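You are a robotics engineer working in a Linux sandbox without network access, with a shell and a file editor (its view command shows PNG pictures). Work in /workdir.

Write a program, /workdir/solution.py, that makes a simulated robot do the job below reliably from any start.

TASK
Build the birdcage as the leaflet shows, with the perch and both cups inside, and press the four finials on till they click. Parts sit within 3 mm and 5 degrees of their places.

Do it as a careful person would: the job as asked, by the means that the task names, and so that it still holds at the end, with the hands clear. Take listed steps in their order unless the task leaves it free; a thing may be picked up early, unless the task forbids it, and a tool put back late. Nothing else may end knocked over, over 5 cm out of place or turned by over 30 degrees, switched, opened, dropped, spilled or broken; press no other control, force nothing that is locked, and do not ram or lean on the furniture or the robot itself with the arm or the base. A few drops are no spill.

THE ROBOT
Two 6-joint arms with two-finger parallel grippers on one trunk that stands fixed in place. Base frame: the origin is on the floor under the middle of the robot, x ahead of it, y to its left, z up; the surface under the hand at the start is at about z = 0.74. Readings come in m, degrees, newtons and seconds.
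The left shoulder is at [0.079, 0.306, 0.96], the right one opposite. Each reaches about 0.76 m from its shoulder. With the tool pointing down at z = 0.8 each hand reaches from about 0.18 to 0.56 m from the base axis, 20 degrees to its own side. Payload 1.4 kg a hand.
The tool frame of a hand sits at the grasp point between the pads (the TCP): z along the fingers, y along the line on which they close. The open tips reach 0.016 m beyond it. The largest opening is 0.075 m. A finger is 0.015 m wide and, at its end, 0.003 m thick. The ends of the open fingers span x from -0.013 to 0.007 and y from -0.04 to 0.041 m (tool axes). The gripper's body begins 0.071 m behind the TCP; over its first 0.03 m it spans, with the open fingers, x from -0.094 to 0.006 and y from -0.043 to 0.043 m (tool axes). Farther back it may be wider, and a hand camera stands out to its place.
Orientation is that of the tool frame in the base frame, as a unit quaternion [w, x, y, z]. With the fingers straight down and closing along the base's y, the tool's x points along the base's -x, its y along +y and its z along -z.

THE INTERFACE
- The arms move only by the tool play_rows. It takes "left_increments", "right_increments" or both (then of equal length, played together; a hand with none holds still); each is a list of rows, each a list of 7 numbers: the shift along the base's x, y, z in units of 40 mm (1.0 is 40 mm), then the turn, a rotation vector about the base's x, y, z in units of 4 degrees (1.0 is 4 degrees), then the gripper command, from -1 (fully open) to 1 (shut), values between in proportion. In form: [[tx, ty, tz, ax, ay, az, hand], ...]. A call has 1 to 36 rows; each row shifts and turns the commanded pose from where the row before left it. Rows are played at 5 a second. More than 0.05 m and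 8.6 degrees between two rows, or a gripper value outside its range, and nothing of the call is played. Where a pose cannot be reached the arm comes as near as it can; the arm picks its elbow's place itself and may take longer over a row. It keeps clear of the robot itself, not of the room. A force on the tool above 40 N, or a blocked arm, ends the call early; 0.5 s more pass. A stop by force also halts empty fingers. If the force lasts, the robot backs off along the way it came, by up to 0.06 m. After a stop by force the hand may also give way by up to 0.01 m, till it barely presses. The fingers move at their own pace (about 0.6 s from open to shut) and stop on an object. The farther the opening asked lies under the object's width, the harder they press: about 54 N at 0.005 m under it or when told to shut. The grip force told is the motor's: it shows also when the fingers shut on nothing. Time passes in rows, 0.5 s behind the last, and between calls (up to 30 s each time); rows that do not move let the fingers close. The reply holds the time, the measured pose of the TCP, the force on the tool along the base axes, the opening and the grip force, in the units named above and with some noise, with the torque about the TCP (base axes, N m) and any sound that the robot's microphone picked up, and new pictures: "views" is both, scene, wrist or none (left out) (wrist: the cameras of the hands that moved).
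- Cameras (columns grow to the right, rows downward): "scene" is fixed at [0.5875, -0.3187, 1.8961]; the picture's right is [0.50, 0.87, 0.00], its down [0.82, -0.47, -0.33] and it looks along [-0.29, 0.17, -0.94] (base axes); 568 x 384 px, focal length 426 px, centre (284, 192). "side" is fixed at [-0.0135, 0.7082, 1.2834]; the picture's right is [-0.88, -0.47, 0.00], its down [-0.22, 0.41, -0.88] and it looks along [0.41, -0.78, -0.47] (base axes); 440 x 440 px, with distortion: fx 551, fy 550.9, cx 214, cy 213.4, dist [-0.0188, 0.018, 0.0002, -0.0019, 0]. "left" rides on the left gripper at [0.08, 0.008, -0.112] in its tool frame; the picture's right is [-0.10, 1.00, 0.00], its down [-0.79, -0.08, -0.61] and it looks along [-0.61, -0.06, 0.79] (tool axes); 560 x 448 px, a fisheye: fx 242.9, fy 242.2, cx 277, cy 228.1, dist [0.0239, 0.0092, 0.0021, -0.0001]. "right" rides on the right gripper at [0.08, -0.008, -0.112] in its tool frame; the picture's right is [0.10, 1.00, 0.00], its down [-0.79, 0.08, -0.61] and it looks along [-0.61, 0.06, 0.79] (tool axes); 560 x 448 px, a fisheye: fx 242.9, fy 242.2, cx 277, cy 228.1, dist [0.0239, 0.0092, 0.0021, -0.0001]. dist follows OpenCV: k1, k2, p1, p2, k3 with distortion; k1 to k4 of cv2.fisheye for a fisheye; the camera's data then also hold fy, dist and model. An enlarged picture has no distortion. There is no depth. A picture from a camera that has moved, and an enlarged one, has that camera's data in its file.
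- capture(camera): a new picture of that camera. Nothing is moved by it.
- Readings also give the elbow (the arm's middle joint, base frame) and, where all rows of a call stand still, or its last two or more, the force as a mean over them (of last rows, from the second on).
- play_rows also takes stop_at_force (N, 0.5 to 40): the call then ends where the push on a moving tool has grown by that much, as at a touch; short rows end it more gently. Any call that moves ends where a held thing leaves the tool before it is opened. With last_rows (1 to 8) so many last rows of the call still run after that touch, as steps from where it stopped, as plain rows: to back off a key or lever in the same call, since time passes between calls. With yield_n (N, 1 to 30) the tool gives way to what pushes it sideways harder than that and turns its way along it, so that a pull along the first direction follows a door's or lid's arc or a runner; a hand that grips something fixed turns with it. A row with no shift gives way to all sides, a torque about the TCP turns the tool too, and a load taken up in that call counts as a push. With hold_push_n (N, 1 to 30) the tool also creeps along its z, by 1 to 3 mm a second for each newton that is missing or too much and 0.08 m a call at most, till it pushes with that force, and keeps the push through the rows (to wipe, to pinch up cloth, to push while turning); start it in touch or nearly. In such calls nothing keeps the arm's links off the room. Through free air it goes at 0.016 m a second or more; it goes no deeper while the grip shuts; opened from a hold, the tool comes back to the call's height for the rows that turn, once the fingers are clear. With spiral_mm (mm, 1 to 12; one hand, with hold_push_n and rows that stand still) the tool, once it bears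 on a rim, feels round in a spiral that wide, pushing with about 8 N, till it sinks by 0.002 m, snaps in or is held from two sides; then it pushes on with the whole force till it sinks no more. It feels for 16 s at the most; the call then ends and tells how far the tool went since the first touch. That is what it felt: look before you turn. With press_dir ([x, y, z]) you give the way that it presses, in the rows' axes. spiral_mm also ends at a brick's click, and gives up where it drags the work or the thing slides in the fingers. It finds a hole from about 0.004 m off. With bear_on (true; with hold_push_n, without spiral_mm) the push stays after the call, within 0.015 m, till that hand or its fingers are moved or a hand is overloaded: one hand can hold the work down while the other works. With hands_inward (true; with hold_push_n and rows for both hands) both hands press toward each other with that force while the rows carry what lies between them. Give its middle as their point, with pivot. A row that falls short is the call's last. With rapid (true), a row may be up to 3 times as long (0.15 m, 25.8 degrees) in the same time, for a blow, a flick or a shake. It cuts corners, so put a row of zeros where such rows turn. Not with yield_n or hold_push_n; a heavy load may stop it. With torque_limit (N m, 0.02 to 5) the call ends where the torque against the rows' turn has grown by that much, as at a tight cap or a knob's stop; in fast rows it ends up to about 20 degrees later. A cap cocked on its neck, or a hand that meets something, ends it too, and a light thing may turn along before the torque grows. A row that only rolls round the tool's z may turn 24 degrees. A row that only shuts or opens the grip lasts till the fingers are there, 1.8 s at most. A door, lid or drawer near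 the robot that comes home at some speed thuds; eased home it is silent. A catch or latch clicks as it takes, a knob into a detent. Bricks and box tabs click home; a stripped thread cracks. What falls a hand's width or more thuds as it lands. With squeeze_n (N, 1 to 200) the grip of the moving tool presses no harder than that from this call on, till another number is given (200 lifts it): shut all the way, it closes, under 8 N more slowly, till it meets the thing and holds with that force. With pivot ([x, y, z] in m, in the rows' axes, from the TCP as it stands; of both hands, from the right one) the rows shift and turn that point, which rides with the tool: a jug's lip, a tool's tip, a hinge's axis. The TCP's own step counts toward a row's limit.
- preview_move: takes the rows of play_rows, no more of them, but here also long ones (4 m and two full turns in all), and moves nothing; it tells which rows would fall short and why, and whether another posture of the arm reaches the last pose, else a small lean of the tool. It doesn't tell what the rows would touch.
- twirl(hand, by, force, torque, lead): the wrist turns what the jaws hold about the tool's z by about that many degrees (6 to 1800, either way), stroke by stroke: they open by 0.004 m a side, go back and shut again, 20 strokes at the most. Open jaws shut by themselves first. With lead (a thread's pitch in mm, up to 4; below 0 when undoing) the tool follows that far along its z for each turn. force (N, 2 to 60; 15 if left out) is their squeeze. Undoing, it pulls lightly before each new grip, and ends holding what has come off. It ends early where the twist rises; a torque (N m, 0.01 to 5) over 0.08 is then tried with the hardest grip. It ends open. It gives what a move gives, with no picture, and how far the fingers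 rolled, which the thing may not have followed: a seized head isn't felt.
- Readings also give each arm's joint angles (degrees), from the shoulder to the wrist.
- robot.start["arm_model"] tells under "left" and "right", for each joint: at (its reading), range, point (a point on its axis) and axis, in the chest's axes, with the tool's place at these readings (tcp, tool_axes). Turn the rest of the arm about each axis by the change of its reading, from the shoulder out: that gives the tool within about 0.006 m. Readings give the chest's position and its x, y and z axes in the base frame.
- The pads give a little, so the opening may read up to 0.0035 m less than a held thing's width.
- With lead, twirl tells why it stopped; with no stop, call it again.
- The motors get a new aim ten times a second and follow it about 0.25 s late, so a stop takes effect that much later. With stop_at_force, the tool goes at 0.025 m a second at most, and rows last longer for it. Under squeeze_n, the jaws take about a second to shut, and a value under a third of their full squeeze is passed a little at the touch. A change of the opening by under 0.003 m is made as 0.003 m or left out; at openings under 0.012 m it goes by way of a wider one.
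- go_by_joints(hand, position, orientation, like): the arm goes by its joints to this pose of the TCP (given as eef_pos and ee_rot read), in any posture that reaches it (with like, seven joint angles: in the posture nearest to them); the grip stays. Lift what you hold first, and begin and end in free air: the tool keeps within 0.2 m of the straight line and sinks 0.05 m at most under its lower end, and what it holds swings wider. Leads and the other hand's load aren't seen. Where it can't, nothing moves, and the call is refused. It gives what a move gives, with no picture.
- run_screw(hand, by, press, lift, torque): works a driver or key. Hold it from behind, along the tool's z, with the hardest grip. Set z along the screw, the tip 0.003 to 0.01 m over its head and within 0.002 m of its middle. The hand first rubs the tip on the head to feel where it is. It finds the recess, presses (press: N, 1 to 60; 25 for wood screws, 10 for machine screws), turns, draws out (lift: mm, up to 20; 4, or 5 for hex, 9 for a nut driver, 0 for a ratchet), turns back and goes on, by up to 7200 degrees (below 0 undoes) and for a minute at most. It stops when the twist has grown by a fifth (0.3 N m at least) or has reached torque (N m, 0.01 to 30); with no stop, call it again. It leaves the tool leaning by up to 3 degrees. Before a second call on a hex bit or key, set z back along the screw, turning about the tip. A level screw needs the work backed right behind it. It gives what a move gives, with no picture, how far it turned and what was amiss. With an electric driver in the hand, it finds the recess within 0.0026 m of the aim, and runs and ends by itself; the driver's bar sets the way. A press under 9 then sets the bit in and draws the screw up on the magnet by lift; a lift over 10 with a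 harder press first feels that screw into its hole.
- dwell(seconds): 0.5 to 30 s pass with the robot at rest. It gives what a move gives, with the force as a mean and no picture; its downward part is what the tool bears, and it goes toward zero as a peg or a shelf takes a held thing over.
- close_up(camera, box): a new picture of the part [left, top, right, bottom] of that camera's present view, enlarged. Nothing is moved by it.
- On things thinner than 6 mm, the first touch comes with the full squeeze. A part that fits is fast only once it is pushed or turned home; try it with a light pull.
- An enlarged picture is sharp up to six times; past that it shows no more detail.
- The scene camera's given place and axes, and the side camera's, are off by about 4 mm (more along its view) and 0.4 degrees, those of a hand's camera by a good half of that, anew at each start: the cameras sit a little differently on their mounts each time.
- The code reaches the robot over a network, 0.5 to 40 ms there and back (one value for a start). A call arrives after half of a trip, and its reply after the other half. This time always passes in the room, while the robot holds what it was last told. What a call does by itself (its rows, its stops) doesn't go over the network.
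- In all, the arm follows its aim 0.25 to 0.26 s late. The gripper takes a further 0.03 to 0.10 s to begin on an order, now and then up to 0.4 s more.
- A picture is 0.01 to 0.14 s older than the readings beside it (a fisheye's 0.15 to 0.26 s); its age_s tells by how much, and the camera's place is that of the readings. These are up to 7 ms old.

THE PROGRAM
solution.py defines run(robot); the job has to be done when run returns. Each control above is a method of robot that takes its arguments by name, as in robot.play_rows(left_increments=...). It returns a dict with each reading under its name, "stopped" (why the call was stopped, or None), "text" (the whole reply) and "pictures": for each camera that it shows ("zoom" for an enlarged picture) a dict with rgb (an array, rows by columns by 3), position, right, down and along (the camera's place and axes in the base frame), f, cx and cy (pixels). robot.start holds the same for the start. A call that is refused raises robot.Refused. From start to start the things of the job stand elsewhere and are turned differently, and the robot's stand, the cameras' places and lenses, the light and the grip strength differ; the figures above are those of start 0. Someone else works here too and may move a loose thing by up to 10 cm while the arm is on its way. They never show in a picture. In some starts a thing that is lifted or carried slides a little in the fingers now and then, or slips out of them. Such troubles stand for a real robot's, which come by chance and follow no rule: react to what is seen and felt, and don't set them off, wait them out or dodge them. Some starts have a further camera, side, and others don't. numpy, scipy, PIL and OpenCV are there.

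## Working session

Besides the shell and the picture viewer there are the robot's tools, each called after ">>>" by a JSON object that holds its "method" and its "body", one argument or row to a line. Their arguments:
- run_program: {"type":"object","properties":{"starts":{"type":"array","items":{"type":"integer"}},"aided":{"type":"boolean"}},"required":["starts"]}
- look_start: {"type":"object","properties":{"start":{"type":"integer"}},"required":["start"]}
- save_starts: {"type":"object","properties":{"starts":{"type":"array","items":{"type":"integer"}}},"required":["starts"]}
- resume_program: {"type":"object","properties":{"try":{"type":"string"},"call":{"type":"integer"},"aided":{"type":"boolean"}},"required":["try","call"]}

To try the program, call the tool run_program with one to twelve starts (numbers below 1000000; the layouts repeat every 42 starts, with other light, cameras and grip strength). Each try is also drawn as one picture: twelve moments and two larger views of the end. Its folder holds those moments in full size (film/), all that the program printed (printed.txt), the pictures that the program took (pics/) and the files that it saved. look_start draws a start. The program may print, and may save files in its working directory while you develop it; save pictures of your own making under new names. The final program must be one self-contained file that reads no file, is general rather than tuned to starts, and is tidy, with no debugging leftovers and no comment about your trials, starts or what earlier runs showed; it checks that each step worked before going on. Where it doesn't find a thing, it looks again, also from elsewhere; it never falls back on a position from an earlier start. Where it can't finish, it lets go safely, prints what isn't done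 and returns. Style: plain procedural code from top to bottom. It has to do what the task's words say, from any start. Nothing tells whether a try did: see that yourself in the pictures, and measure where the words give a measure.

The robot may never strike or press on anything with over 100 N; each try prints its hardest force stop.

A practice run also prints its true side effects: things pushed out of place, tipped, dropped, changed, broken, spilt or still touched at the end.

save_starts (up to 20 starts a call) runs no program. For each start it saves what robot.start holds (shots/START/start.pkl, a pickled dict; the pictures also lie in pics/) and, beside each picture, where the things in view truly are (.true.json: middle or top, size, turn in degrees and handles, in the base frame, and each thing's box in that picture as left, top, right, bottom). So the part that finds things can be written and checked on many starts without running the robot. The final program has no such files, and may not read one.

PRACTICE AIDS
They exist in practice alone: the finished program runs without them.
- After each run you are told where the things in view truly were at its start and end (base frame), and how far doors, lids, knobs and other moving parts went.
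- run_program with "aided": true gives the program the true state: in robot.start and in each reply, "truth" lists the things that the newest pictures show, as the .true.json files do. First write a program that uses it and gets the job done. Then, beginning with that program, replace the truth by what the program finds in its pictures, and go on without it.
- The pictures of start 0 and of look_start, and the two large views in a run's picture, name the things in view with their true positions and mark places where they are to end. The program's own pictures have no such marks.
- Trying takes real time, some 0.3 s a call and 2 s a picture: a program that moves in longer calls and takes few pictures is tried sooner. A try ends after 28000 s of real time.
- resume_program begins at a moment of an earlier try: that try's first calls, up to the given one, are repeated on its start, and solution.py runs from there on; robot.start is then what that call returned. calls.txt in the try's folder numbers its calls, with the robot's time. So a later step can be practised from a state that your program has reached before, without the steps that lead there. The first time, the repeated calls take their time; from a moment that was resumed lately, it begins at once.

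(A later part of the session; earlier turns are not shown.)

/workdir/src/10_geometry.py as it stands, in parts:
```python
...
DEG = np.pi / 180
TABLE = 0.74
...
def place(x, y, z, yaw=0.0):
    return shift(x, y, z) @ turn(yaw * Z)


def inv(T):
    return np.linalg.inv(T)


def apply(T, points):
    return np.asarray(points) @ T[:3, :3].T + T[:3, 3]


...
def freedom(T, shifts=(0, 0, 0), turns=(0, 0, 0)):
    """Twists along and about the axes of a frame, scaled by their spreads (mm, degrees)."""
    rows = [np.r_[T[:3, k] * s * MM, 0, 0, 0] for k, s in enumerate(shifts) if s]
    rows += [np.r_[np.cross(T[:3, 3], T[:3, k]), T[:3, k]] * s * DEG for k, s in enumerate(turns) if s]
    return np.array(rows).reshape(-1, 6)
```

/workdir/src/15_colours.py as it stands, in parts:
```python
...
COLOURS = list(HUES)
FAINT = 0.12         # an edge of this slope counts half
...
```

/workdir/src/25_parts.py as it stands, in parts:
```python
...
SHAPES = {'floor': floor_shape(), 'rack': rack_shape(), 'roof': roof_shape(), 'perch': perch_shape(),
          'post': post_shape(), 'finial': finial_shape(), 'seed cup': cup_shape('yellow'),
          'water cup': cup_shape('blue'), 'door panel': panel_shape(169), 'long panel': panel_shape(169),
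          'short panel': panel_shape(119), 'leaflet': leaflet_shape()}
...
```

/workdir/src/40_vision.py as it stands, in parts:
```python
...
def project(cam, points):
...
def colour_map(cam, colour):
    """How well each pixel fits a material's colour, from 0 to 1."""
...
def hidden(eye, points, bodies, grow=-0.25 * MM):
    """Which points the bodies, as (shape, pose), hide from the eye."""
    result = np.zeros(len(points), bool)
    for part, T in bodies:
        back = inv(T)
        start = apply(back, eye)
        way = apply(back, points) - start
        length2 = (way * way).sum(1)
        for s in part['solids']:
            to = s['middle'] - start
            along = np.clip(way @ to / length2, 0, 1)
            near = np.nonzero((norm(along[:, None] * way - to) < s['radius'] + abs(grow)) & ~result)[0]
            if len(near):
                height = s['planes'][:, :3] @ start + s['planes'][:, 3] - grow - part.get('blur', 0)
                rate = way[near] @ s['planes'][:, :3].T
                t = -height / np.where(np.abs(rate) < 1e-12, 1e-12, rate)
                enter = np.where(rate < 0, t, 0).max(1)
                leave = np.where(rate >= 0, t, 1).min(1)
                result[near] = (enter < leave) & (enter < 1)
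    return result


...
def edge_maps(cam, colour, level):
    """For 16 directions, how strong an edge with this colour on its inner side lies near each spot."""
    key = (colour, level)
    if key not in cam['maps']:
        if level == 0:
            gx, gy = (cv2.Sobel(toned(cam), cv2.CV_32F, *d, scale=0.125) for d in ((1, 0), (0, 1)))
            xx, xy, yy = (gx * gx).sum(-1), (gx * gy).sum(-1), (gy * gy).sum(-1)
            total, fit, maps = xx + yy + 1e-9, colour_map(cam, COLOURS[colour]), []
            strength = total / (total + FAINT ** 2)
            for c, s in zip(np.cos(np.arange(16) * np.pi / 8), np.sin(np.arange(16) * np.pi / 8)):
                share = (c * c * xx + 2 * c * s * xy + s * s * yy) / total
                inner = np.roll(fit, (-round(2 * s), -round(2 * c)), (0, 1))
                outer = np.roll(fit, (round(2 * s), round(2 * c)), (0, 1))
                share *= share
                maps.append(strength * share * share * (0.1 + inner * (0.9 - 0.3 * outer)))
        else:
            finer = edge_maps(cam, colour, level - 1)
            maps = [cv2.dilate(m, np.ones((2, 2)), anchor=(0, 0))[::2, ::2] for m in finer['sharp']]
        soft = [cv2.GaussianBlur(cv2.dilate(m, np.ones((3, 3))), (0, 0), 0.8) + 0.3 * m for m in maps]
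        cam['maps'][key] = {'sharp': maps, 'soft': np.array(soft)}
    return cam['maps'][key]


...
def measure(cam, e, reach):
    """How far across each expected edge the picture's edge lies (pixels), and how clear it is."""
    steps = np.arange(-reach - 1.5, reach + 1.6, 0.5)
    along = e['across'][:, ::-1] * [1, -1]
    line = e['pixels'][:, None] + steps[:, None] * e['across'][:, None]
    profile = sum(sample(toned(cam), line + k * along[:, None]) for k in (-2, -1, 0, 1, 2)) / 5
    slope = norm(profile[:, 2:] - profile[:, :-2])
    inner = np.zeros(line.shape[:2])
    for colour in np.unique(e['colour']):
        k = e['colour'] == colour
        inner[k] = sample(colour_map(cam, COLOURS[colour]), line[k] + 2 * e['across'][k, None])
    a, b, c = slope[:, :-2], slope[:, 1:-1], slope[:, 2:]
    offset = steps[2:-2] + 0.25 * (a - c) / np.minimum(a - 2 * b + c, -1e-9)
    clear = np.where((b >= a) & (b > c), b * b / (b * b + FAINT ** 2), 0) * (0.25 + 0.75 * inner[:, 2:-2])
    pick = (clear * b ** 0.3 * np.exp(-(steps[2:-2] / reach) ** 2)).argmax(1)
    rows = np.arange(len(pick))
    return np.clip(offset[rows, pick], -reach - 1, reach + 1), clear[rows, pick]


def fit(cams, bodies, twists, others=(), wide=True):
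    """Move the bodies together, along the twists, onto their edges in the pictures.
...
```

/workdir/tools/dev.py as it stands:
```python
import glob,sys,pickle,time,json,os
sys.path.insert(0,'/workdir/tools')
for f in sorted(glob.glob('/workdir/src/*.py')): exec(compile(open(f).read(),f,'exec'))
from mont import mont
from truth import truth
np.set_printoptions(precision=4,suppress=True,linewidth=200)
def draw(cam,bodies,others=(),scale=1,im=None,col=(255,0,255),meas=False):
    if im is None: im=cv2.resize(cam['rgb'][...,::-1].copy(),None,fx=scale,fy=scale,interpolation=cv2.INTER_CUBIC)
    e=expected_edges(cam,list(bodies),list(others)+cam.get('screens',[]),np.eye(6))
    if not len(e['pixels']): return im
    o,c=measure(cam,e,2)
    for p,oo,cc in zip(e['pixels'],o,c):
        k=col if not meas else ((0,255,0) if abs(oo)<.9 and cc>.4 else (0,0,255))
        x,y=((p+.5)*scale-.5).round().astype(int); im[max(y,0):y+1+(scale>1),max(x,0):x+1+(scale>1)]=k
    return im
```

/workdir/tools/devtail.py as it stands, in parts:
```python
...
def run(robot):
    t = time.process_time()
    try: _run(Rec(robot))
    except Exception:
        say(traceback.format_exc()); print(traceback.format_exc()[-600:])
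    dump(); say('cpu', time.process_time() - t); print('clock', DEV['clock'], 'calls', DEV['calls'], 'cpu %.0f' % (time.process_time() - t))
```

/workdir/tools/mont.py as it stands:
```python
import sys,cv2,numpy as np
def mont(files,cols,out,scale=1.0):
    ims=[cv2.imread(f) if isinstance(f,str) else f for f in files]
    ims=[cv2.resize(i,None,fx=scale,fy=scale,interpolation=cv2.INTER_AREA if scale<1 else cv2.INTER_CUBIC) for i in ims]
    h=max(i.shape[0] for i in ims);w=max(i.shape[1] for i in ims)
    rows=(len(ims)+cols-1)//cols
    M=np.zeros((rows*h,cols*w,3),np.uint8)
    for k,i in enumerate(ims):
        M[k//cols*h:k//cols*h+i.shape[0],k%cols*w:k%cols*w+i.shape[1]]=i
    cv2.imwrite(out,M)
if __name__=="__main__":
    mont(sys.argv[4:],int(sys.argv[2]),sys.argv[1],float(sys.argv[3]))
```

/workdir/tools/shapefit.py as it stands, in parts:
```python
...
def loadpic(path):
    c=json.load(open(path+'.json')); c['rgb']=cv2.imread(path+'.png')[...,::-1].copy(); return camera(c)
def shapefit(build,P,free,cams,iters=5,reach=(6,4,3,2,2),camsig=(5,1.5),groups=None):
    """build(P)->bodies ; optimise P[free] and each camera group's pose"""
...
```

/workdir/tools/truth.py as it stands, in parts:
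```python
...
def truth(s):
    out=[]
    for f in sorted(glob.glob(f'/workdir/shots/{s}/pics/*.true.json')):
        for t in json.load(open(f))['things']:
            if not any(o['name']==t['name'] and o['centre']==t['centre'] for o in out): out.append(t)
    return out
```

>>> {"method": "run_program", "body": {
  "starts": [7,24,20]
}}

```text
start 7: the program ran to its end; ended at 7 s after 3 calls; force stops 0; side effects: none; picture: runs/010_start7/film.png
truly, at the start (base frame, m): cage floor middle [0.396, -0.065, 0.752], turned -94.0 degrees; grooved post middle [0.387, 0.371, 0.829], turned -90.0 degrees; grooved post middle [0.443, 0.371, 0.829], turned -90.0 degrees; grooved post middle [0.387, 0.319, 0.829], turned -90.0 degrees; grooved post middle [0.443, 0.319, 0.829], turned -90.0 degrees; perch middle [0.3, 0.335, 0.787], turned -90.0 degrees; seed cup middle [0.258, 0.037, 0.756], turned 40.0 degrees; water cup middle [0.421, -0.288, 0.756], turned -167.0 degrees; short panel middle [0.405, 0.259, 0.81], turned 0.0 degrees; short panel middle [0.405, 0.213, 0.81], turned 0.0 degrees; long plain panel middle [0.405, 0.167, 0.81], turned 0.0 degrees; door panel middle [0.405, 0.121, 0.81], turned 0.0 degrees; cage roof middle [0.54, -0.484, 0.78], turned -66.0 degrees; finial middle [0.225, -0.289, 0.749], turned -140.0 degrees; finial middle [0.434, -0.223, 0.749], turned -85.0 degrees; finial middle [0.536, -0.055, 0.749], turned -148.0 degrees
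truly, at the end (base frame, m): cage floor middle [0.396, -0.065, 0.752], turned -94.0 degrees; grooved post middle [0.387, 0.371, 0.829], turned -90.0 degrees; grooved post middle [0.443, 0.371, 0.829], turned -90.0 degrees; grooved post middle [0.387, 0.319, 0.829], turned -90.0 degrees; grooved post middle [0.443, 0.319, 0.829], turned -90.0 degrees; perch middle [0.3, 0.335, 0.787], turned -90.0 degrees; seed cup middle [0.258, 0.037, 0.756], turned 40.0 degrees; water cup middle [0.421, -0.288, 0.756], turned -167.0 degrees; short panel middle [0.405, 0.259, 0.81], turned 0.0 degrees; short panel middle [0.405, 0.213, 0.81], turned 0.0 degrees; long plain panel middle [0.405, 0.167, 0.81], turned 0.0 degrees; door panel middle [0.405, 0.121, 0.81], turned 0.0 degrees; cage roof middle [0.54, -0.484, 0.78], turned -66.0 degrees; finial middle [0.225, -0.289, 0.749], turned -140.0 degrees; finial middle [0.434, -0.223, 0.749], turned -85.0 degrees; finial middle [0.536, -0.055, 0.749], turned -148.0 degrees
Traceback (most recent call last):
  File "solution.py", line 1157, in run
    try: _run(Rec(robot))
         ~~~~^^^^^^^^^^^^
  File "solution.py", line 1089, in run
    wake(robot); survey(robot); show_things()
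                 ~~~~~~^^^^^^^
  File "solution.py", line 1072, in survey
    THINGS.update({name: THINGS['rack'] @ T for name, T in IN_RACK.items()})
                         ~~~~~~^^^^^^^^
KeyError: 'rack'

clock 6.9 calls 3 cpu 3

start 24: the program ran to its end; ended at 196 s after 82 calls; force stops 0; side effects: none; picture: runs/010_start24/film.png
truly, at the start (base frame, m): cage floor middle [0.256, -0.079, 0.752], turned -90.0 degrees; grooved post middle [0.387, 0.321, 0.829], turned -90.0 degrees; grooved post middle [0.443, 0.321, 0.829], turned -90.0 degrees; grooved post middle [0.387, 0.269, 0.829], turned -90.0 degrees; grooved post middle [0.443, 0.269, 0.829], turned -90.0 degrees; perch middle [0.3, 0.285, 0.787], turned -90.0 degrees; seed cup middle [0.479, -0.026, 0.756], turned -164.0 degrees; water cup middle [0.455, -0.194, 0.756], turned -96.0 degrees; short panel middle [0.405, 0.209, 0.81], turned 0.0 degrees; short panel middle [0.405, 0.163, 0.81], turned 0.0 degrees; long plain panel middle [0.405, 0.117, 0.81], turned 0.0 degrees; door panel middle [0.405, 0.071, 0.81], turned 0.0 degrees; cage roof middle [0.339, -0.502, 0.78], turned -159.0 degrees; finial middle [0.502, -0.339, 0.749], turned 75.0 degrees; finial middle [0.474, -0.105, 0.749], turned -138.0 degrees; finial middle [0.428, -0.085, 0.749], turned -136.0 degrees
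truly, at the end (base frame, m): cage floor middle [0.256, -0.079, 0.752], turned -90.0 degrees; grooved post middle [0.387, 0.321, 0.829], turned -90.0 degrees; grooved post middle [0.443, 0.321, 0.829], turned -90.0 degrees; grooved post middle [0.387, 0.269, 0.829], turned -90.0 degrees; grooved post middle [0.443, 0.269, 0.829], turned -90.0 degrees; perch middle [0.3, 0.285, 0.787], turned -90.0 degrees; seed cup middle [0.479, -0.026, 0.756], turned -164.0 degrees; water cup middle [0.455, -0.194, 0.756], turned -96.0 degrees; short panel middle [0.405, 0.209, 0.81], turned 0.0 degrees; short panel middle [0.405, 0.163, 0.81], turned 0.0 degrees; long plain panel middle [0.405, 0.117, 0.81], turned 0.0 degrees; door panel middle [0.405, 0.071, 0.81], turned 0.0 degrees; cage roof middle [0.339, -0.502, 0.78], turned -159.0 degrees; finial middle [0.502, -0.339, 0.749], turned 75.0 degrees; finial middle [0.474, -0.105, 0.749], turned -138.0 degrees; finial middle [0.428, -0.085, 0.749], turned -136.0 degrees
clock 195.8 calls 82 cpu 24

start 20: the program ran to its end; ended at 194 s after 82 calls; force stops 0; side effects: none; picture: runs/010_start20/film.png
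truly, at the start (base frame, m): cage floor middle [0.528, 0.013, 0.752], turned -177.0 degrees; grooved post middle [0.487, 0.421, 0.829], turned -90.0 degrees; grooved post middle [0.543, 0.421, 0.829], turned -90.0 degrees; grooved post middle [0.487, 0.369, 0.829], turned -90.0 degrees; grooved post middle [0.543, 0.369, 0.829], turned -90.0 degrees; perch middle [0.4, 0.385, 0.787], turned -90.0 degrees; seed cup middle [0.588, -0.133, 0.756], turned -20.0 degrees; water cup middle [0.513, -0.145, 0.756], turned -31.0 degrees; short panel middle [0.505, 0.309, 0.81], turned 0.0 degrees; short panel middle [0.505, 0.263, 0.81], turned 0.0 degrees; long plain panel middle [0.505, 0.217, 0.81], turned 0.0 degrees; door panel middle [0.505, 0.171, 0.81], turned 0.0 degrees; cage roof middle [0.432, -0.372, 0.78], turned 148.0 degrees; finial middle [0.294, 0.022, 0.749], turned 48.0 degrees; finial middle [0.388, -0.161, 0.749], turned 125.0 degrees; finial middle [0.262, -0.087, 0.749], turned 140.0 degrees
truly, at the end (base frame, m): cage floor middle [0.528, 0.013, 0.752], turned -177.0 degrees; grooved post middle [0.487, 0.421, 0.829], turned -90.0 degrees; grooved post middle [0.543, 0.421, 0.829], turned -90.0 degrees; grooved post middle [0.487, 0.369, 0.829], turned -90.0 degrees; grooved post middle [0.543, 0.369, 0.829], turned -90.0 degrees; perch middle [0.4, 0.385, 0.787], turned -90.0 degrees; seed cup middle [0.588, -0.133, 0.756], turned -20.0 degrees; water cup middle [0.513, -0.145, 0.756], turned -31.0 degrees; short panel middle [0.505, 0.309, 0.81], turned 0.0 degrees; short panel middle [0.505, 0.263, 0.81], turned 0.0 degrees; long plain panel middle [0.505, 0.217, 0.81], turned 0.0 degrees; door panel middle [0.505, 0.171, 0.81], turned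 0.0 degrees; cage roof middle [0.432, -0.372, 0.78], turned 148.0 degrees; finial middle [0.294, 0.022, 0.749], turned 48.0 degrees; finial middle [0.388, -0.161, 0.749], turned 125.0 degrees; finial middle [0.262, -0.087, 0.749], turned 140.0 degrees
clock 193.6 calls 82 cpu 25
```

```bash
cd /workdir; head -12 runs/010_start7/dev.txt | cut -c1-150; grep -v "examine.*finial" runs/010_start24/dev.txt | cut -c1-190 | head -85; grep -E "^ *[0-9.]+ #[0-9]+ (plain|d6|d12|D|from|left|right)" runs/010_start20/dev.txt | cut -c1-200
```

```text
   0.0 #0   fit 1 find_mount<wake [] x1 share 0.93 n 182 [ 5.5  0.5 -4.7] [-0.  0. -0.]
   0.0 #0   fit 2 find_mount<wake [] x1 share 0.93 n 182 [ 5.5  0.5 -4.7] [-0.  0. -0.]
   0.0 #0   fit 3 find_mount<wake [] x1 share 0.93 n 182 [ 5.5  0.5 -4.7] [-0.  0. -0.]
   0.0 #0   fit 4 find_mount<wake [] x1 share 0.92 n 182 [ 4.1  0.6 -0.7] [-0. -0.  0.]
   0.0 #0   fit 5 find_mount<wake [] x1 share 0.92 n 182 [ 4.1  0.6 -0.7] [-0. -0.  0.]
   0.0 #0   fit 6 find_mount<wake [] x1 share 0.92 n 182 [ 4.1  0.6 -0.7] [-0. -0.  0.]
   6.9 #3 Traceback (most recent call last):
  File "solution.py", line 1157, in run
    try: _run(Rec(robot))
         ~~~~^^^^^^^^^^^^
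  File "solution.py", line 1089, in run
    wake(robot); survey(robot); show_things()
   0.0 #0   fit 1 find_mount<wake [] x1 share 0.75 n 182 [3.2 0.7 0.9] [-0.1  0.   0. ]
   0.0 #0   fit 2 find_mount<wake [] x1 share 0.75 n 182 [3.2 0.7 0.9] [-0.1  0.   0. ]
   0.0 #0   fit 3 find_mount<wake [] x1 share 0.75 n 182 [3.2 0.7 0.9] [-0.1  0.   0. ]
   0.0 #0   fit 4 find_mount<wake [] x1 share 0.86 n 182 [-4.8  1.   5.9] [ 0.1  0.  -0.1]
   0.0 #0   fit 5 find_mount<wake [] x1 share 0.86 n 182 [-4.8  1.   5.9] [ 0.1  0.  -0. ]
   0.0 #0   fit 6 find_mount<wake [] x1 share 0.86 n 182 [-4.8  1.   5.9] [ 0.1  0.  -0.1]
   8.0 #4   fit 7 examine<spot ['floor'] x1 share 0.54 n 534 [-1.  -1.2 -9.1] [0.  0.  2.2]
   8.0 #4   fit 8 examine<spot ['floor'] x1 share 0.73 n 534 [-1.  -1.2 -9.4] [0.  0.  2.2]
   8.0 #5   fit 9 examine<spot ['roof'] x1 share 0.97 n 390 [-1.2 -3.  -5.8] [ 0.   0.  -2.8]
   8.0 #6   fit 10 examine<spot ['leaflet'] x1 share 0.60 n 120 [ -0.4   1.2 -16.8] [0.  0.  0.8]
   8.0 #7   fit 11 examine<spot ['rack'] x1 share 0.75 n 2943 [-2.5  4.4 -9.4] [0.  0.  0.1]
   8.0 #8   fit 12 examine<spot ['water cup'] x1 share 0.84 n 139 [ -1.5   1.2 -14.9] [ 0.   0.  -0.5]
   8.0 #13   fit 41 examine<spot ['seed cup'] x1 share 0.80 n 143 [ 0.4 -0.3 -9.3] [ 0.   0.  -0.1]
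   8.0 #13 floor [ 0.2509 -0.0776  0.74  ] -89.8
   8.0 #13 roof [ 0.3345 -0.4974  0.74  ] 21.2
   8.0 #13 leaflet [ 0.5746 -0.1847  0.74  ] 0.8
   8.0 #13 rack [0.3985 0.072  0.74  ] 0.1
   8.0 #13 water cup [ 0.4497 -0.1915  0.74  ] -0.5
   8.0 #13 finial 1 [ 0.2768 -0.277   0.749 ] 169.7
   8.0 #13 finial 2 [ 0.4309 -0.0744  0.749 ] -136.2
   8.0 #13 finial 3 [ 0.4931 -0.3471  0.749 ] 75.4
   8.0 #13 finial 4 [ 0.4774 -0.0939  0.749 ] -137.9
   8.0 #13 seed cup [ 0.4729 -0.0241  0.74  ] -0.1
  32.5 #17   fit 42 locate<calibrate ['floor'] x1 share 0.49 n 510 [  4.6 -26.5  -6.2] [-1.1  1.6  3.7]
  32.5 #17   fit 43 locate<calibrate ['floor'] x1 share 0.48 n 507 [  3.5 -15.3  -2.4] [-2.9  1.7  3.6]
  32.5 #17   fit 44 locate<calibrate ['floor'] x1 share 0.48 n 507 [  3.6 -15.9  -3.1] [-3.2  1.7  3.5]
  37.7 #19   fit 45 locate<calibrate ['rack'] x1 share 0.75 n 2580 [10.1 23.3 11.8] [-0.  -1.4  0.9]
  43.2 #21   fit 46 locate<calibrate ['rack'] x1 share 0.77 n 2347 [-15.6  -0.7 -14.2] [ 1.4  1.3 -0.2]
  48.6 #23   fit 47 locate<calibrate ['floor'] x1 share 0.42 n 413 [ 3.4 -5.  -0.3] [ 0.1  0.2 -0.2]
  48.6 #23   fit 48 locate<calibrate ['floor'] x1 share 0.79 n 410 [-3.1  3.  18.5] [ 0.8  0.7 -0.2]
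  52.0 #25   fit 49 locate<calibrate ['rack'] x1 share 0.81 n 2623 [7.3 3.1 0.8] [ 0.  -0.2  0.2]
  52.0 #25 left 5 [ 0.8 -0.3  4.2 -2.2 -0.8  4.5] [  8.   3.  10.   2. -10.  -1.  -1.  -2.  -4.   7.   3.   8.   1.  -1.   1.   1.   1.   2.]
  60.8 #32 plain [ 0.45 -0.27  1.29  0.11 -0.03 -0.22  0.13 -0.15 -0.24] [0.56 0.4  0.86 0.08 0.1  0.07 0.13 0.04 0.13]
  72.3 #38 d6 [-0.13 -0.48  0.89 -0.04 -0.02 -0.16  0.09  0.02 -0.11] [0.58 0.59 0.65 0.05 0.13 0.26 0.18 0.1  0.14]
  90.9 #44 d12 [-0.66 -0.53  0.95 -0.12  0.03 -0.27  0.28  0.07 -0.2 ] [0.85 0.59 0.68 0.12 0.12 0.16 0.21 0.14 0.1 ]
 109.7 #50 d6x2 [-1.   -0.83  0.32 -0.18 -0.03 -0.02  0.    0.11 -0.35] [0.42 0.25 0.68 0.06 0.1  0.17 0.19 0.06 0.07]
 128.4 #56 D12 [-1.   -1.5   1.12 -0.28  0.18 -0.52  0.4   0.23 -0.24] [0.74 0.97 0.94 0.12 0.21 0.4  0.23 0.12 0.07]
 151.8 #62 D8x2 [-0.93  0.18  0.3  -0.11 -0.17  0.17 -0.    0.17 -0.41] [0.73 0.45 0.53 0.08 0.15 0.25 0.16 0.06 0.09]
 154.8 #64 from -1 [-0.2  -0.08 -0.27  0.16 -0.12 -0.35] [-1.5  1.6 -0.5]
 157.8 #66 from 1 [-0.06 -0.03 -0.04  0.16  0.25 -0.44] [ 4.1 -4.1  1. ]
 160.8 #68 from -1 [-0.25 -0.11 -0.17  0.22  0.06 -0.26] [-2.5  3.7 -0.9]
 163.9 #70 from 1 [ 0.14 -0.25 -0.01  0.42  0.05 -0.03] [ 2.8 -3.9  1.6]
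 163.9 #70 clock: 163.9
left_eef_pos: [0.3049, -0.0609, 0.9541]
left_ee_rot: [0.205, 0.373, 0.899, -0.102]
left_force: [2.8, -3.9, 1.6]
left_torque: [0.05, -0.05, -0.04]
left_opening: 0.075
left_gripper_force: 0.0
left_joint angles: [56.0, 21.5, 0.0, 86.0, 46.2, 93.2, 10.2]
left_elbow: [0.125, 0.2029, 1.206]
right_eef_pos: [0.1601, -0.4723, 1.0596]
right_ee_rot: [0.222, 0.485, 0.836, -0.129]
right_force: [0.3, -1.0, -1.5]
right_torque: [0.02, 0.02, -0.02]
right_opening: 0.075
right_gripper_force: 0.0
right_joint angles: [-59.7, -30.2, 0.0, 110.2, 70.2, 90.3, 0.4]
right_elbow: [0.0031, -0.203, 1.1879]
left joints allow a turn about the tool's z of: [130.0, -110.0]
chest position: [-0.0, -0.0001, 0.9599]
chest axes: [[1.0, 0.0, 0.0], [0.0, 1.0, 0.0], [0.0, 0.0, 1.0]]
 174.5 #73   fit 50 locate<calibrate ['floor'] x1 share 0.62 n 526 [-0.3 -7.4 -6.7] [0.6 1.  0.7]
 179.3 #75   fit 51 locate<calibrate ['roof'] x1 share 0.92 n 312 [-1.4  7.6 -4.2] [ 0.1  1.4 -0.8]
 183.9 #77   fit 52 locate<calibrate ['floor'] x1 share 0.81 n 454 [-4.9 -3.8  4. ] [-0.9  0.5 -1. ]
 186.9 #78 !! play_rows None ["right hand out of reach, approached as far as the arm can: row 11 (row 11: the arm would meet the robot's body; short by 0.019 m and 5.0 degrees)"]
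 186.9 #79   fit 53 locate<calibrate ['roof'] x1 share 0.94 n 383 [ 2.9 -7.8  5.4] [-0.9 -0.1  0.3]
 190.8 #81   fit 54 locate<calibrate ['floor'] x1 share 0.99 n 219 [-1.4  3.2  0.3] [0.2 0.2 0.2]
 190.8 #81 right 5 [ 0.   0.3  0.5 -2.   0.1  0.6] [  4.   1.  -0.  -3. -13.   1.  -1.  -1.  -4. -11.   7.   2.   0.  -0.   0.   2.   1.   1.]
 195.8 #82 floor [ 0.2532 -0.0753  0.74  ] -89.8
 195.8 #82 roof [ 0.3353 -0.4985  0.74  ] 20.9
 195.8 #82 leaflet [ 0.5746 -0.1847  0.74  ] 0.8
 195.8 #82 rack [0.4009 0.075  0.74  ] 0.3
 195.8 #82 water cup [ 0.4497 -0.1915  0.74  ] -0.5
 195.8 #82 finial 1 [ 0.2768 -0.277   0.749 ] 169.7
 195.8 #82 finial 2 [ 0.4309 -0.0744  0.749 ] -136.2
 195.8 #82 finial 3 [ 0.4931 -0.3471  0.749 ] 75.4
 195.8 #82 finial 4 [ 0.4774 -0.0939  0.749 ] -137.9
 195.8 #82 seed cup [ 0.4729 -0.0241  0.74  ] -0.1
 195.8 #82 cpu 24.322732764999998
  48.9 #25 left 5 [ 0.   0.8  0.  -1.   0.6 -1.9] [  8.  -0.   3.  -2. -12.  -2.   2.   0.  -1.  -2.   2.  -3.   0.  -0.   0.   5.   1.   0.]
  59.1 #32 plain [ 0.7   0.21  0.31  0.05  0.17 -0.33  0.3   0.1   0.01] [0.91 0.57 0.74 0.09 0.19 0.16 0.14 0.08 0.17]
  70.7 #38 d6 [ 0.13  0.15  0.65  0.04 -0.02 -0.13  0.15 -0.02 -0.08] [0.41 0.44 0.34 0.1  0.16 0.22 0.19 0.12 0.19]
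  89.4 #44 d12 [ 0.02 -0.25  0.8  -0.03  0.03 -0.22  0.19  0.07 -0.14] [0.38 0.5  0.68 0.05 0.1  0.21 0.18 0.17 0.12]
 108.1 #50 d6x2 [ 0.15 -0.73  0.41 -0.01  0.16 -0.32  0.17 -0.02 -0.16] [0.43 0.3  0.4  0.03 0.06 0.04 0.15 0.11 0.15]
 127.0 #56 D12 [ 0.79 -0.7   0.32  0.03  0.2  -0.35  0.13  0.08 -0.27] [0.5  0.37 0.61 0.06 0.1  0.23 0.18 0.1  0.08]
 150.5 #62 D8x2 [ 0.19 -0.17  1.14  0.   -0.09 -0.1   0.06  0.1  -0.33] [0.63 0.91 0.81 0.09 0.26 0.39 0.25 0.12 0.17]
 153.5 #64 from -1 [ 0.02 -0.22 -0.09  0.07 -0.15 -0.2 ] [ 2.  -2.   0.9]
 156.5 #66 from 1 [ 0.21 -0.06  0.04  0.11  0.12  0.  ] [-0.6  0.7 -0.8]
 159.6 #68 from -1 [ 0.05 -0.05 -0.31  0.11 -0.16 -0.17] [-0.7  0.8  2. ]
 162.6 #70 from 1 [ 0.03  0.26 -0.31  0.28  0.42 -0.28] [ 1.1 -1.2 -0.7]
 188.4 #81 right 5 [ 0.   0.2  0.6 -3.1 -1.   0. ] [  2.  -0.   1.  -3. -13.   1.   0.   0.  -1.   1.  -0.  -0.  -0.   0.   0.   2.   2.  -2.]
```

```bash
cd /workdir; R=runs/010_start24; python3 tools/mont.py my/m.png 3 0.9 $R/f00{42,45,46,47,48,50}.jpg; grep -E "locate|examine.*(rack|floor|roof|cup|leaf)|!!" runs/010_start20/dev.txt | cut -c1-150;  python3 tools/mont.py my/l.png 2 1 runs/010_start2*/leaflet.jpg
```

```text
   6.5 #4   fit 7 examine<spot ['floor'] x1 share 0.74 n 604 [-0.  -0.  -2.8] [0.  0.  2.9]
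   6.5 #4   fit 8 examine<spot ['floor'] x1 share 0.90 n 604 [-0.1 -0.  -2.7] [0.  0.  2.9]
   6.5 #5   fit 9 examine<spot ['roof'] x1 share 0.98 n 390 [-0.9  0.  -1. ] [0.  0.  3.9]
   6.5 #6   fit 10 examine<spot ['leaflet'] x1 share 0.88 n 129 [ 3.2  1.6 -9.3] [ 0.   0.  -0.3]
   6.5 #7   fit 11 examine<spot ['rack'] x1 share 0.88 n 2676 [ 2.6  3.4 -2.9] [ 0.  0. -0.]
   6.5 #8   fit 12 examine<spot ['water cup'] x1 share 0.64 n 146 [ 0.2 -0.8 -6.5] [ 0.   0.  -0.5]
   6.5 #13   fit 41 examine<spot ['seed cup'] x1 share 0.86 n 147 [ 4.9 -0.7 -5.4] [ 0.   0.  -0.8]
  30.6 #17   fit 42 locate<calibrate ['floor'] x1 share 0.83 n 612 [-2.2 -4.8 -4.5] [-0.2  0.8 -2.2]
  34.5 #19   fit 43 locate<calibrate ['rack'] x1 share 0.69 n 2325 [-8.7  5.  -8. ] [ 1.5  0.3 -0.3]
  38.6 #21   fit 44 locate<calibrate ['rack'] x1 share 0.70 n 2513 [-0.2  8.3 -5.8] [1.1 0.4 0.6]
  43.3 #23   fit 45 locate<calibrate ['floor'] x1 share 0.75 n 471 [-4.7 -4.9  1.6] [-0.4  0.3 -0.5]
  48.9 #25   fit 46 locate<calibrate ['rack'] x1 share 0.74 n 2132 [-0.7  3.5 -0.6] [0.5 0.4 0.4]
 171.9 #73   fit 47 locate<calibrate ['floor'] x1 share 0.65 n 593 [ -6.3   0.8 -11.1] [0.2 3.3 1.2]
 176.5 #75   fit 48 locate<calibrate ['roof'] x1 share 0.91 n 380 [ -3.2 -10.1  -0.4] [-0.7  0.2 -0.6]
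 180.1 #77   fit 49 locate<calibrate ['floor'] x1 share 0.98 n 534 [-0.6  4.   2.3] [0.2 0.2 0.1]
 184.7 #79   fit 50 locate<calibrate ['roof'] x1 share 0.87 n 441 [-3.7 -7.3 -1.2] [-0.9  0.3  0.4]
 188.4 #81   fit 51 locate<calibrate ['floor'] x1 share 0.84 n 550 [-0.9 -1.5  0.5] [ 0.3  0.2 -0.3]
```

View /workdir/my/m.png

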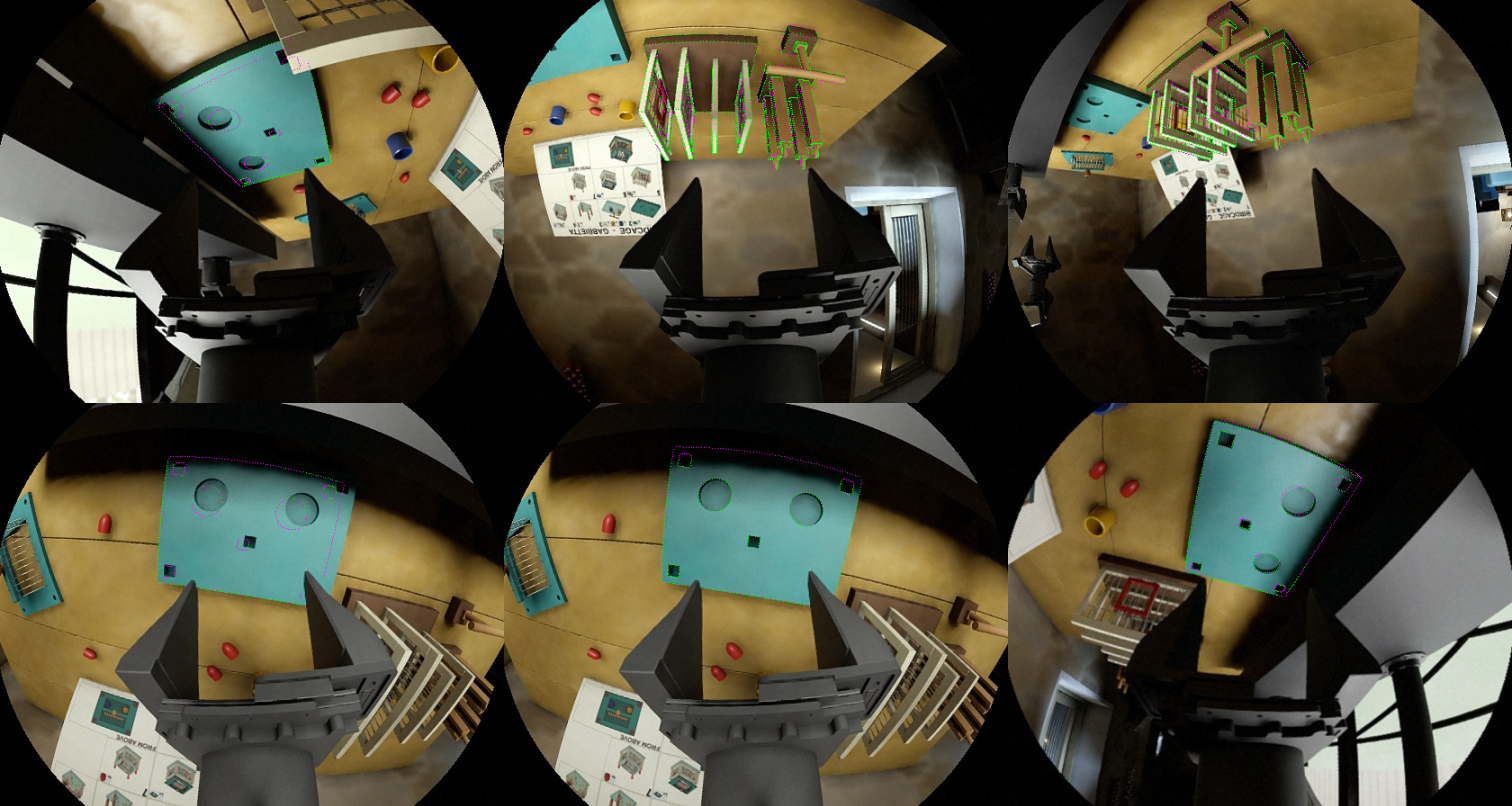

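```bash
cd /workdir; cp src/40_vision.py /tmp/40_old.py; python3 - <<'E'
s=open('src/40_vision.py').read()
s=s.replace('''            total, fit, maps = xx + yy + 1e-9, colour_map(cam, COLOURS[colour]), []
            strength = total / (total + FAINT ** 2)
''','''            total, fit, maps = xx + yy + 1e-9, colour_map(cam, COLOURS[colour]), []
            broad = np.sqrt(sum((cv2.GaussianBlur(g, (0, 0), 2.5) ** 2).sum(-1) for g in (gx, gy)))
            sharp = np.maximum(np.sqrt(total) - broad, 0) * 1.5
            strength = sharp ** 2 / (sharp ** 2 + FAINT ** 2)
''')
s=s.replace('''    steps = np.arange(-reach - 1.5, reach + 1.6, 0.5)
''','''    steps = np.arange(-reach - 4, reach + 4.1, 0.5)
''')
s=s.replace('''    a, b, c = slope[:, :-2], slope[:, 1:-1], slope[:, 2:]
    offset = steps[2:-2] + 0.25 * (a - c) / np.minimum(a - 2 * b + c, -1e-9)
    clear = np.where((b >= a) & (b > c), b * b / (b * b + FAINT ** 2), 0) * (0.25 + 0.75 * inner[:, 2:-2])
    pick = (clear * b ** 0.3 * np.exp(-(steps[2:-2] / reach) ** 2)).argmax(1)
''','''    a, b, c = slope[:, 5:-7], slope[:, 6:-6], slope[:, 7:-5]
    sharp = np.maximum(b - np.minimum(slope[:, :-12], slope[:, 12:]), 0) * 1.2
    offset = steps[7:-7] + 0.25 * (a - c) / np.minimum(a - 2 * b + c, -1e-9)
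    clear = ((b >= a) & (b > c)) * sharp ** 2 / (sharp ** 2 + FAINT ** 2) * (0.25 + 0.75 * inner[:, 7:-7])
    pick = (clear * b ** 0.3 * np.exp(-(steps[7:-7] / reach) ** 2)).argmax(1)
''')
s=s.replace('''            for s in part['solids']:''','''            for s in part['solids']:''')
s=s.replace("result[near] = (enter < leave) & (enter < 1)","result[near] = (enter < leave) & (enter < 1) & (enter > 0)")
open('src/40_vision.py','w').write(s)
E
cat > /tmp/b.py <<'E'
exec(open('/workdir/tools/shapefit.py').read())
import re
cases=[]
for run,s in(('010_start24',24),('010_start20',20),('007_start1',1),('007_start16',16)):
    t=[x for x in truth(s) if x['name']=='cage floor'][0]; F=place(*t['centre'][:2],TABLE,t['yaw']*DEG)
    fs=sorted(glob.glob(f'runs/{run}/pics/*_left.png')+glob.glob(f'runs/{run}/pics/*_right.png'))
    if run[:3]=='010': fs=[f for f in fs if int(f.split('/')[-1][:3]) in(17,23,73,77,81)]
    else: fs=fs[2:14:3]
    cases+=[(f[:-4],F) for f in fs]
for label in sys.argv[1:]:
    if label=='old': exec(open('/tmp/40_old.py').read())
    else: exec(open('src/40_vision.py').read())
    print(label); t0=time.time(); tot=0
    for f,F in cases:
        c=loadpic(f); tool=c['T']@inv(c['T']); tw=freedom(c['T'],(12,12,12),(3,3,3))
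        R=[fit([c],[(SHAPES['floor'],F)],tw) for k in range(6)]; b=max(R,key=lambda r:r['share'])
        ok=[np.abs(project(c,apply(r['move']@F,[[.05,-.028,.024],[-.05,-.028,.024],[0,.08,.024]]))-project(c,apply(b['move']@F,[[.05,-.028,.024],[-.05,-.028,.024],[0,.08,.024]]))).max()<1 for r in R]
        tot+=sum(ok); print('%.2f:%d(%.2f)'%(b['share'],sum(ok),max([r['share'] for r,o in zip(R,ok) if not o]+[0])),end=' ')
    print('\n',tot,'of',6*len(cases),time.time()-t0)
E
python3 /tmp/b.py old new
```

```text
old
0.88:6(0.00) 0.79:6(0.00) 0.90:6(0.00) 0.95:6(0.00) 0.88:6(0.00) 0.92:6(0.00) 0.90:6(0.00) 0.88:6(0.00) 
 48 of 48 8.52480411529541
new
0.87:6(0.00) 0.79:6(0.00) 0.90:6(0.00) 0.95:6(0.00) 0.88:6(0.00) 0.92:6(0.00) 0.90:6(0.00) 0.88:6(0.00) 
 48 of 48 7.310286045074463
```

```bash
cd /workdir; ls runs/010_start24/pics/*.png | tr '\n' ' ' | sed 's/runs.010_start24.pics.//g'; sed -i "s/in(17,23,73,77,81)/in(17,23,73,77,81,18,24,74,78,82)/" /tmp/b.py; python3 /tmp/b.py old new
```

```text
000_left.png 000_right.png 000_scene.png 000_side.png 004_scene.png 005_zoom.png 006_zoom.png 008_zoom.png 009_zoom.png 010_zoom.png 012_zoom.png 013_zoom.png 014_zoom.png 015_zoom.png 016_zoom.png 017_scene.png 018_zoom.png 021_left.png 024_left.png 027_left.png 030_left.png 032_left.png 098_right.png 100_right.png 103_right.png 105_right.png 107_right.png old
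0.82:6(0.00) 0.42:6(0.00) 0.88:6(0.00) 0.79:6(0.00) 0.90:6(0.00) 0.95:6(0.00) 0.88:6(0.00) 0.92:6(0.00) 0.90:6(0.00) 0.88:6(0.00) 
 60 of 60 10.343608856201172
new
0.82:6(0.00) 0.39:6(0.00) 0.87:6(0.00) 0.79:6(0.00) 0.90:6(0.00) 0.95:6(0.00) 0.88:6(0.00) 0.92:6(0.00) 0.90:6(0.00) 0.88:6(0.00) 
 60 of 60 11.125492334365845
```

```bash
cd /workdir; python3 - <<'E'
s=open('/tmp/b.py').read()
s=s.replace("fs=[f for f in fs if int(f.split('/')[-1][:3]) in(17,23,73,77,81,18,24,74,78,82)]","fs=[f for f in fs if '000' not in f]; fs=[fs[i] for i in(0,3,5,7,9)]").replace("fs[2:14:3]","fs[2:3]")
open('/tmp/b.py','w').write(s)
E
python3 /tmp/b.py old new; head -30 runs/010_start24/calls.txt | cut -c1-120 | tail -14
```

```text
old
0.65:2(0.48) 0.73:6(0.00) 0.71:3(0.55) 0.80:6(0.00) 0.55:3(0.37) 0.82:6(0.00) 0.67:6(0.00) 0.65:6(0.00) 0.98:6(0.00) 0.85:6(0.00) 0.88:6(0.00) 0.88:6(0.00) 
 62 of 72 8.564192295074463
new
0.65:6(0.00) 0.73:6(0.00) 0.70:6(0.00) 0.80:6(0.00) 0.54:6(0.00) 0.82:6(0.00) 0.66:6(0.00) 0.65:6(0.00) 0.98:6(0.00) 0.85:6(0.00) 0.87:6(0.00) 0.88:6(0.00) 
 72 of 72 9.06764268875122
17 32.5 s capture
18 37.7 s play_rows
19 37.7 s capture
20 43.2 s play_rows
21 43.2 s capture
22 48.6 s play_rows
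23 48.6 s capture
24 52.0 s play_rows
25 52.0 s capture
26 55.4 s play_rows
27 56.3 s play_rows
28 57.2 s play_rows
29 58.1 s play_rows
30 59.0 s play_rows
```

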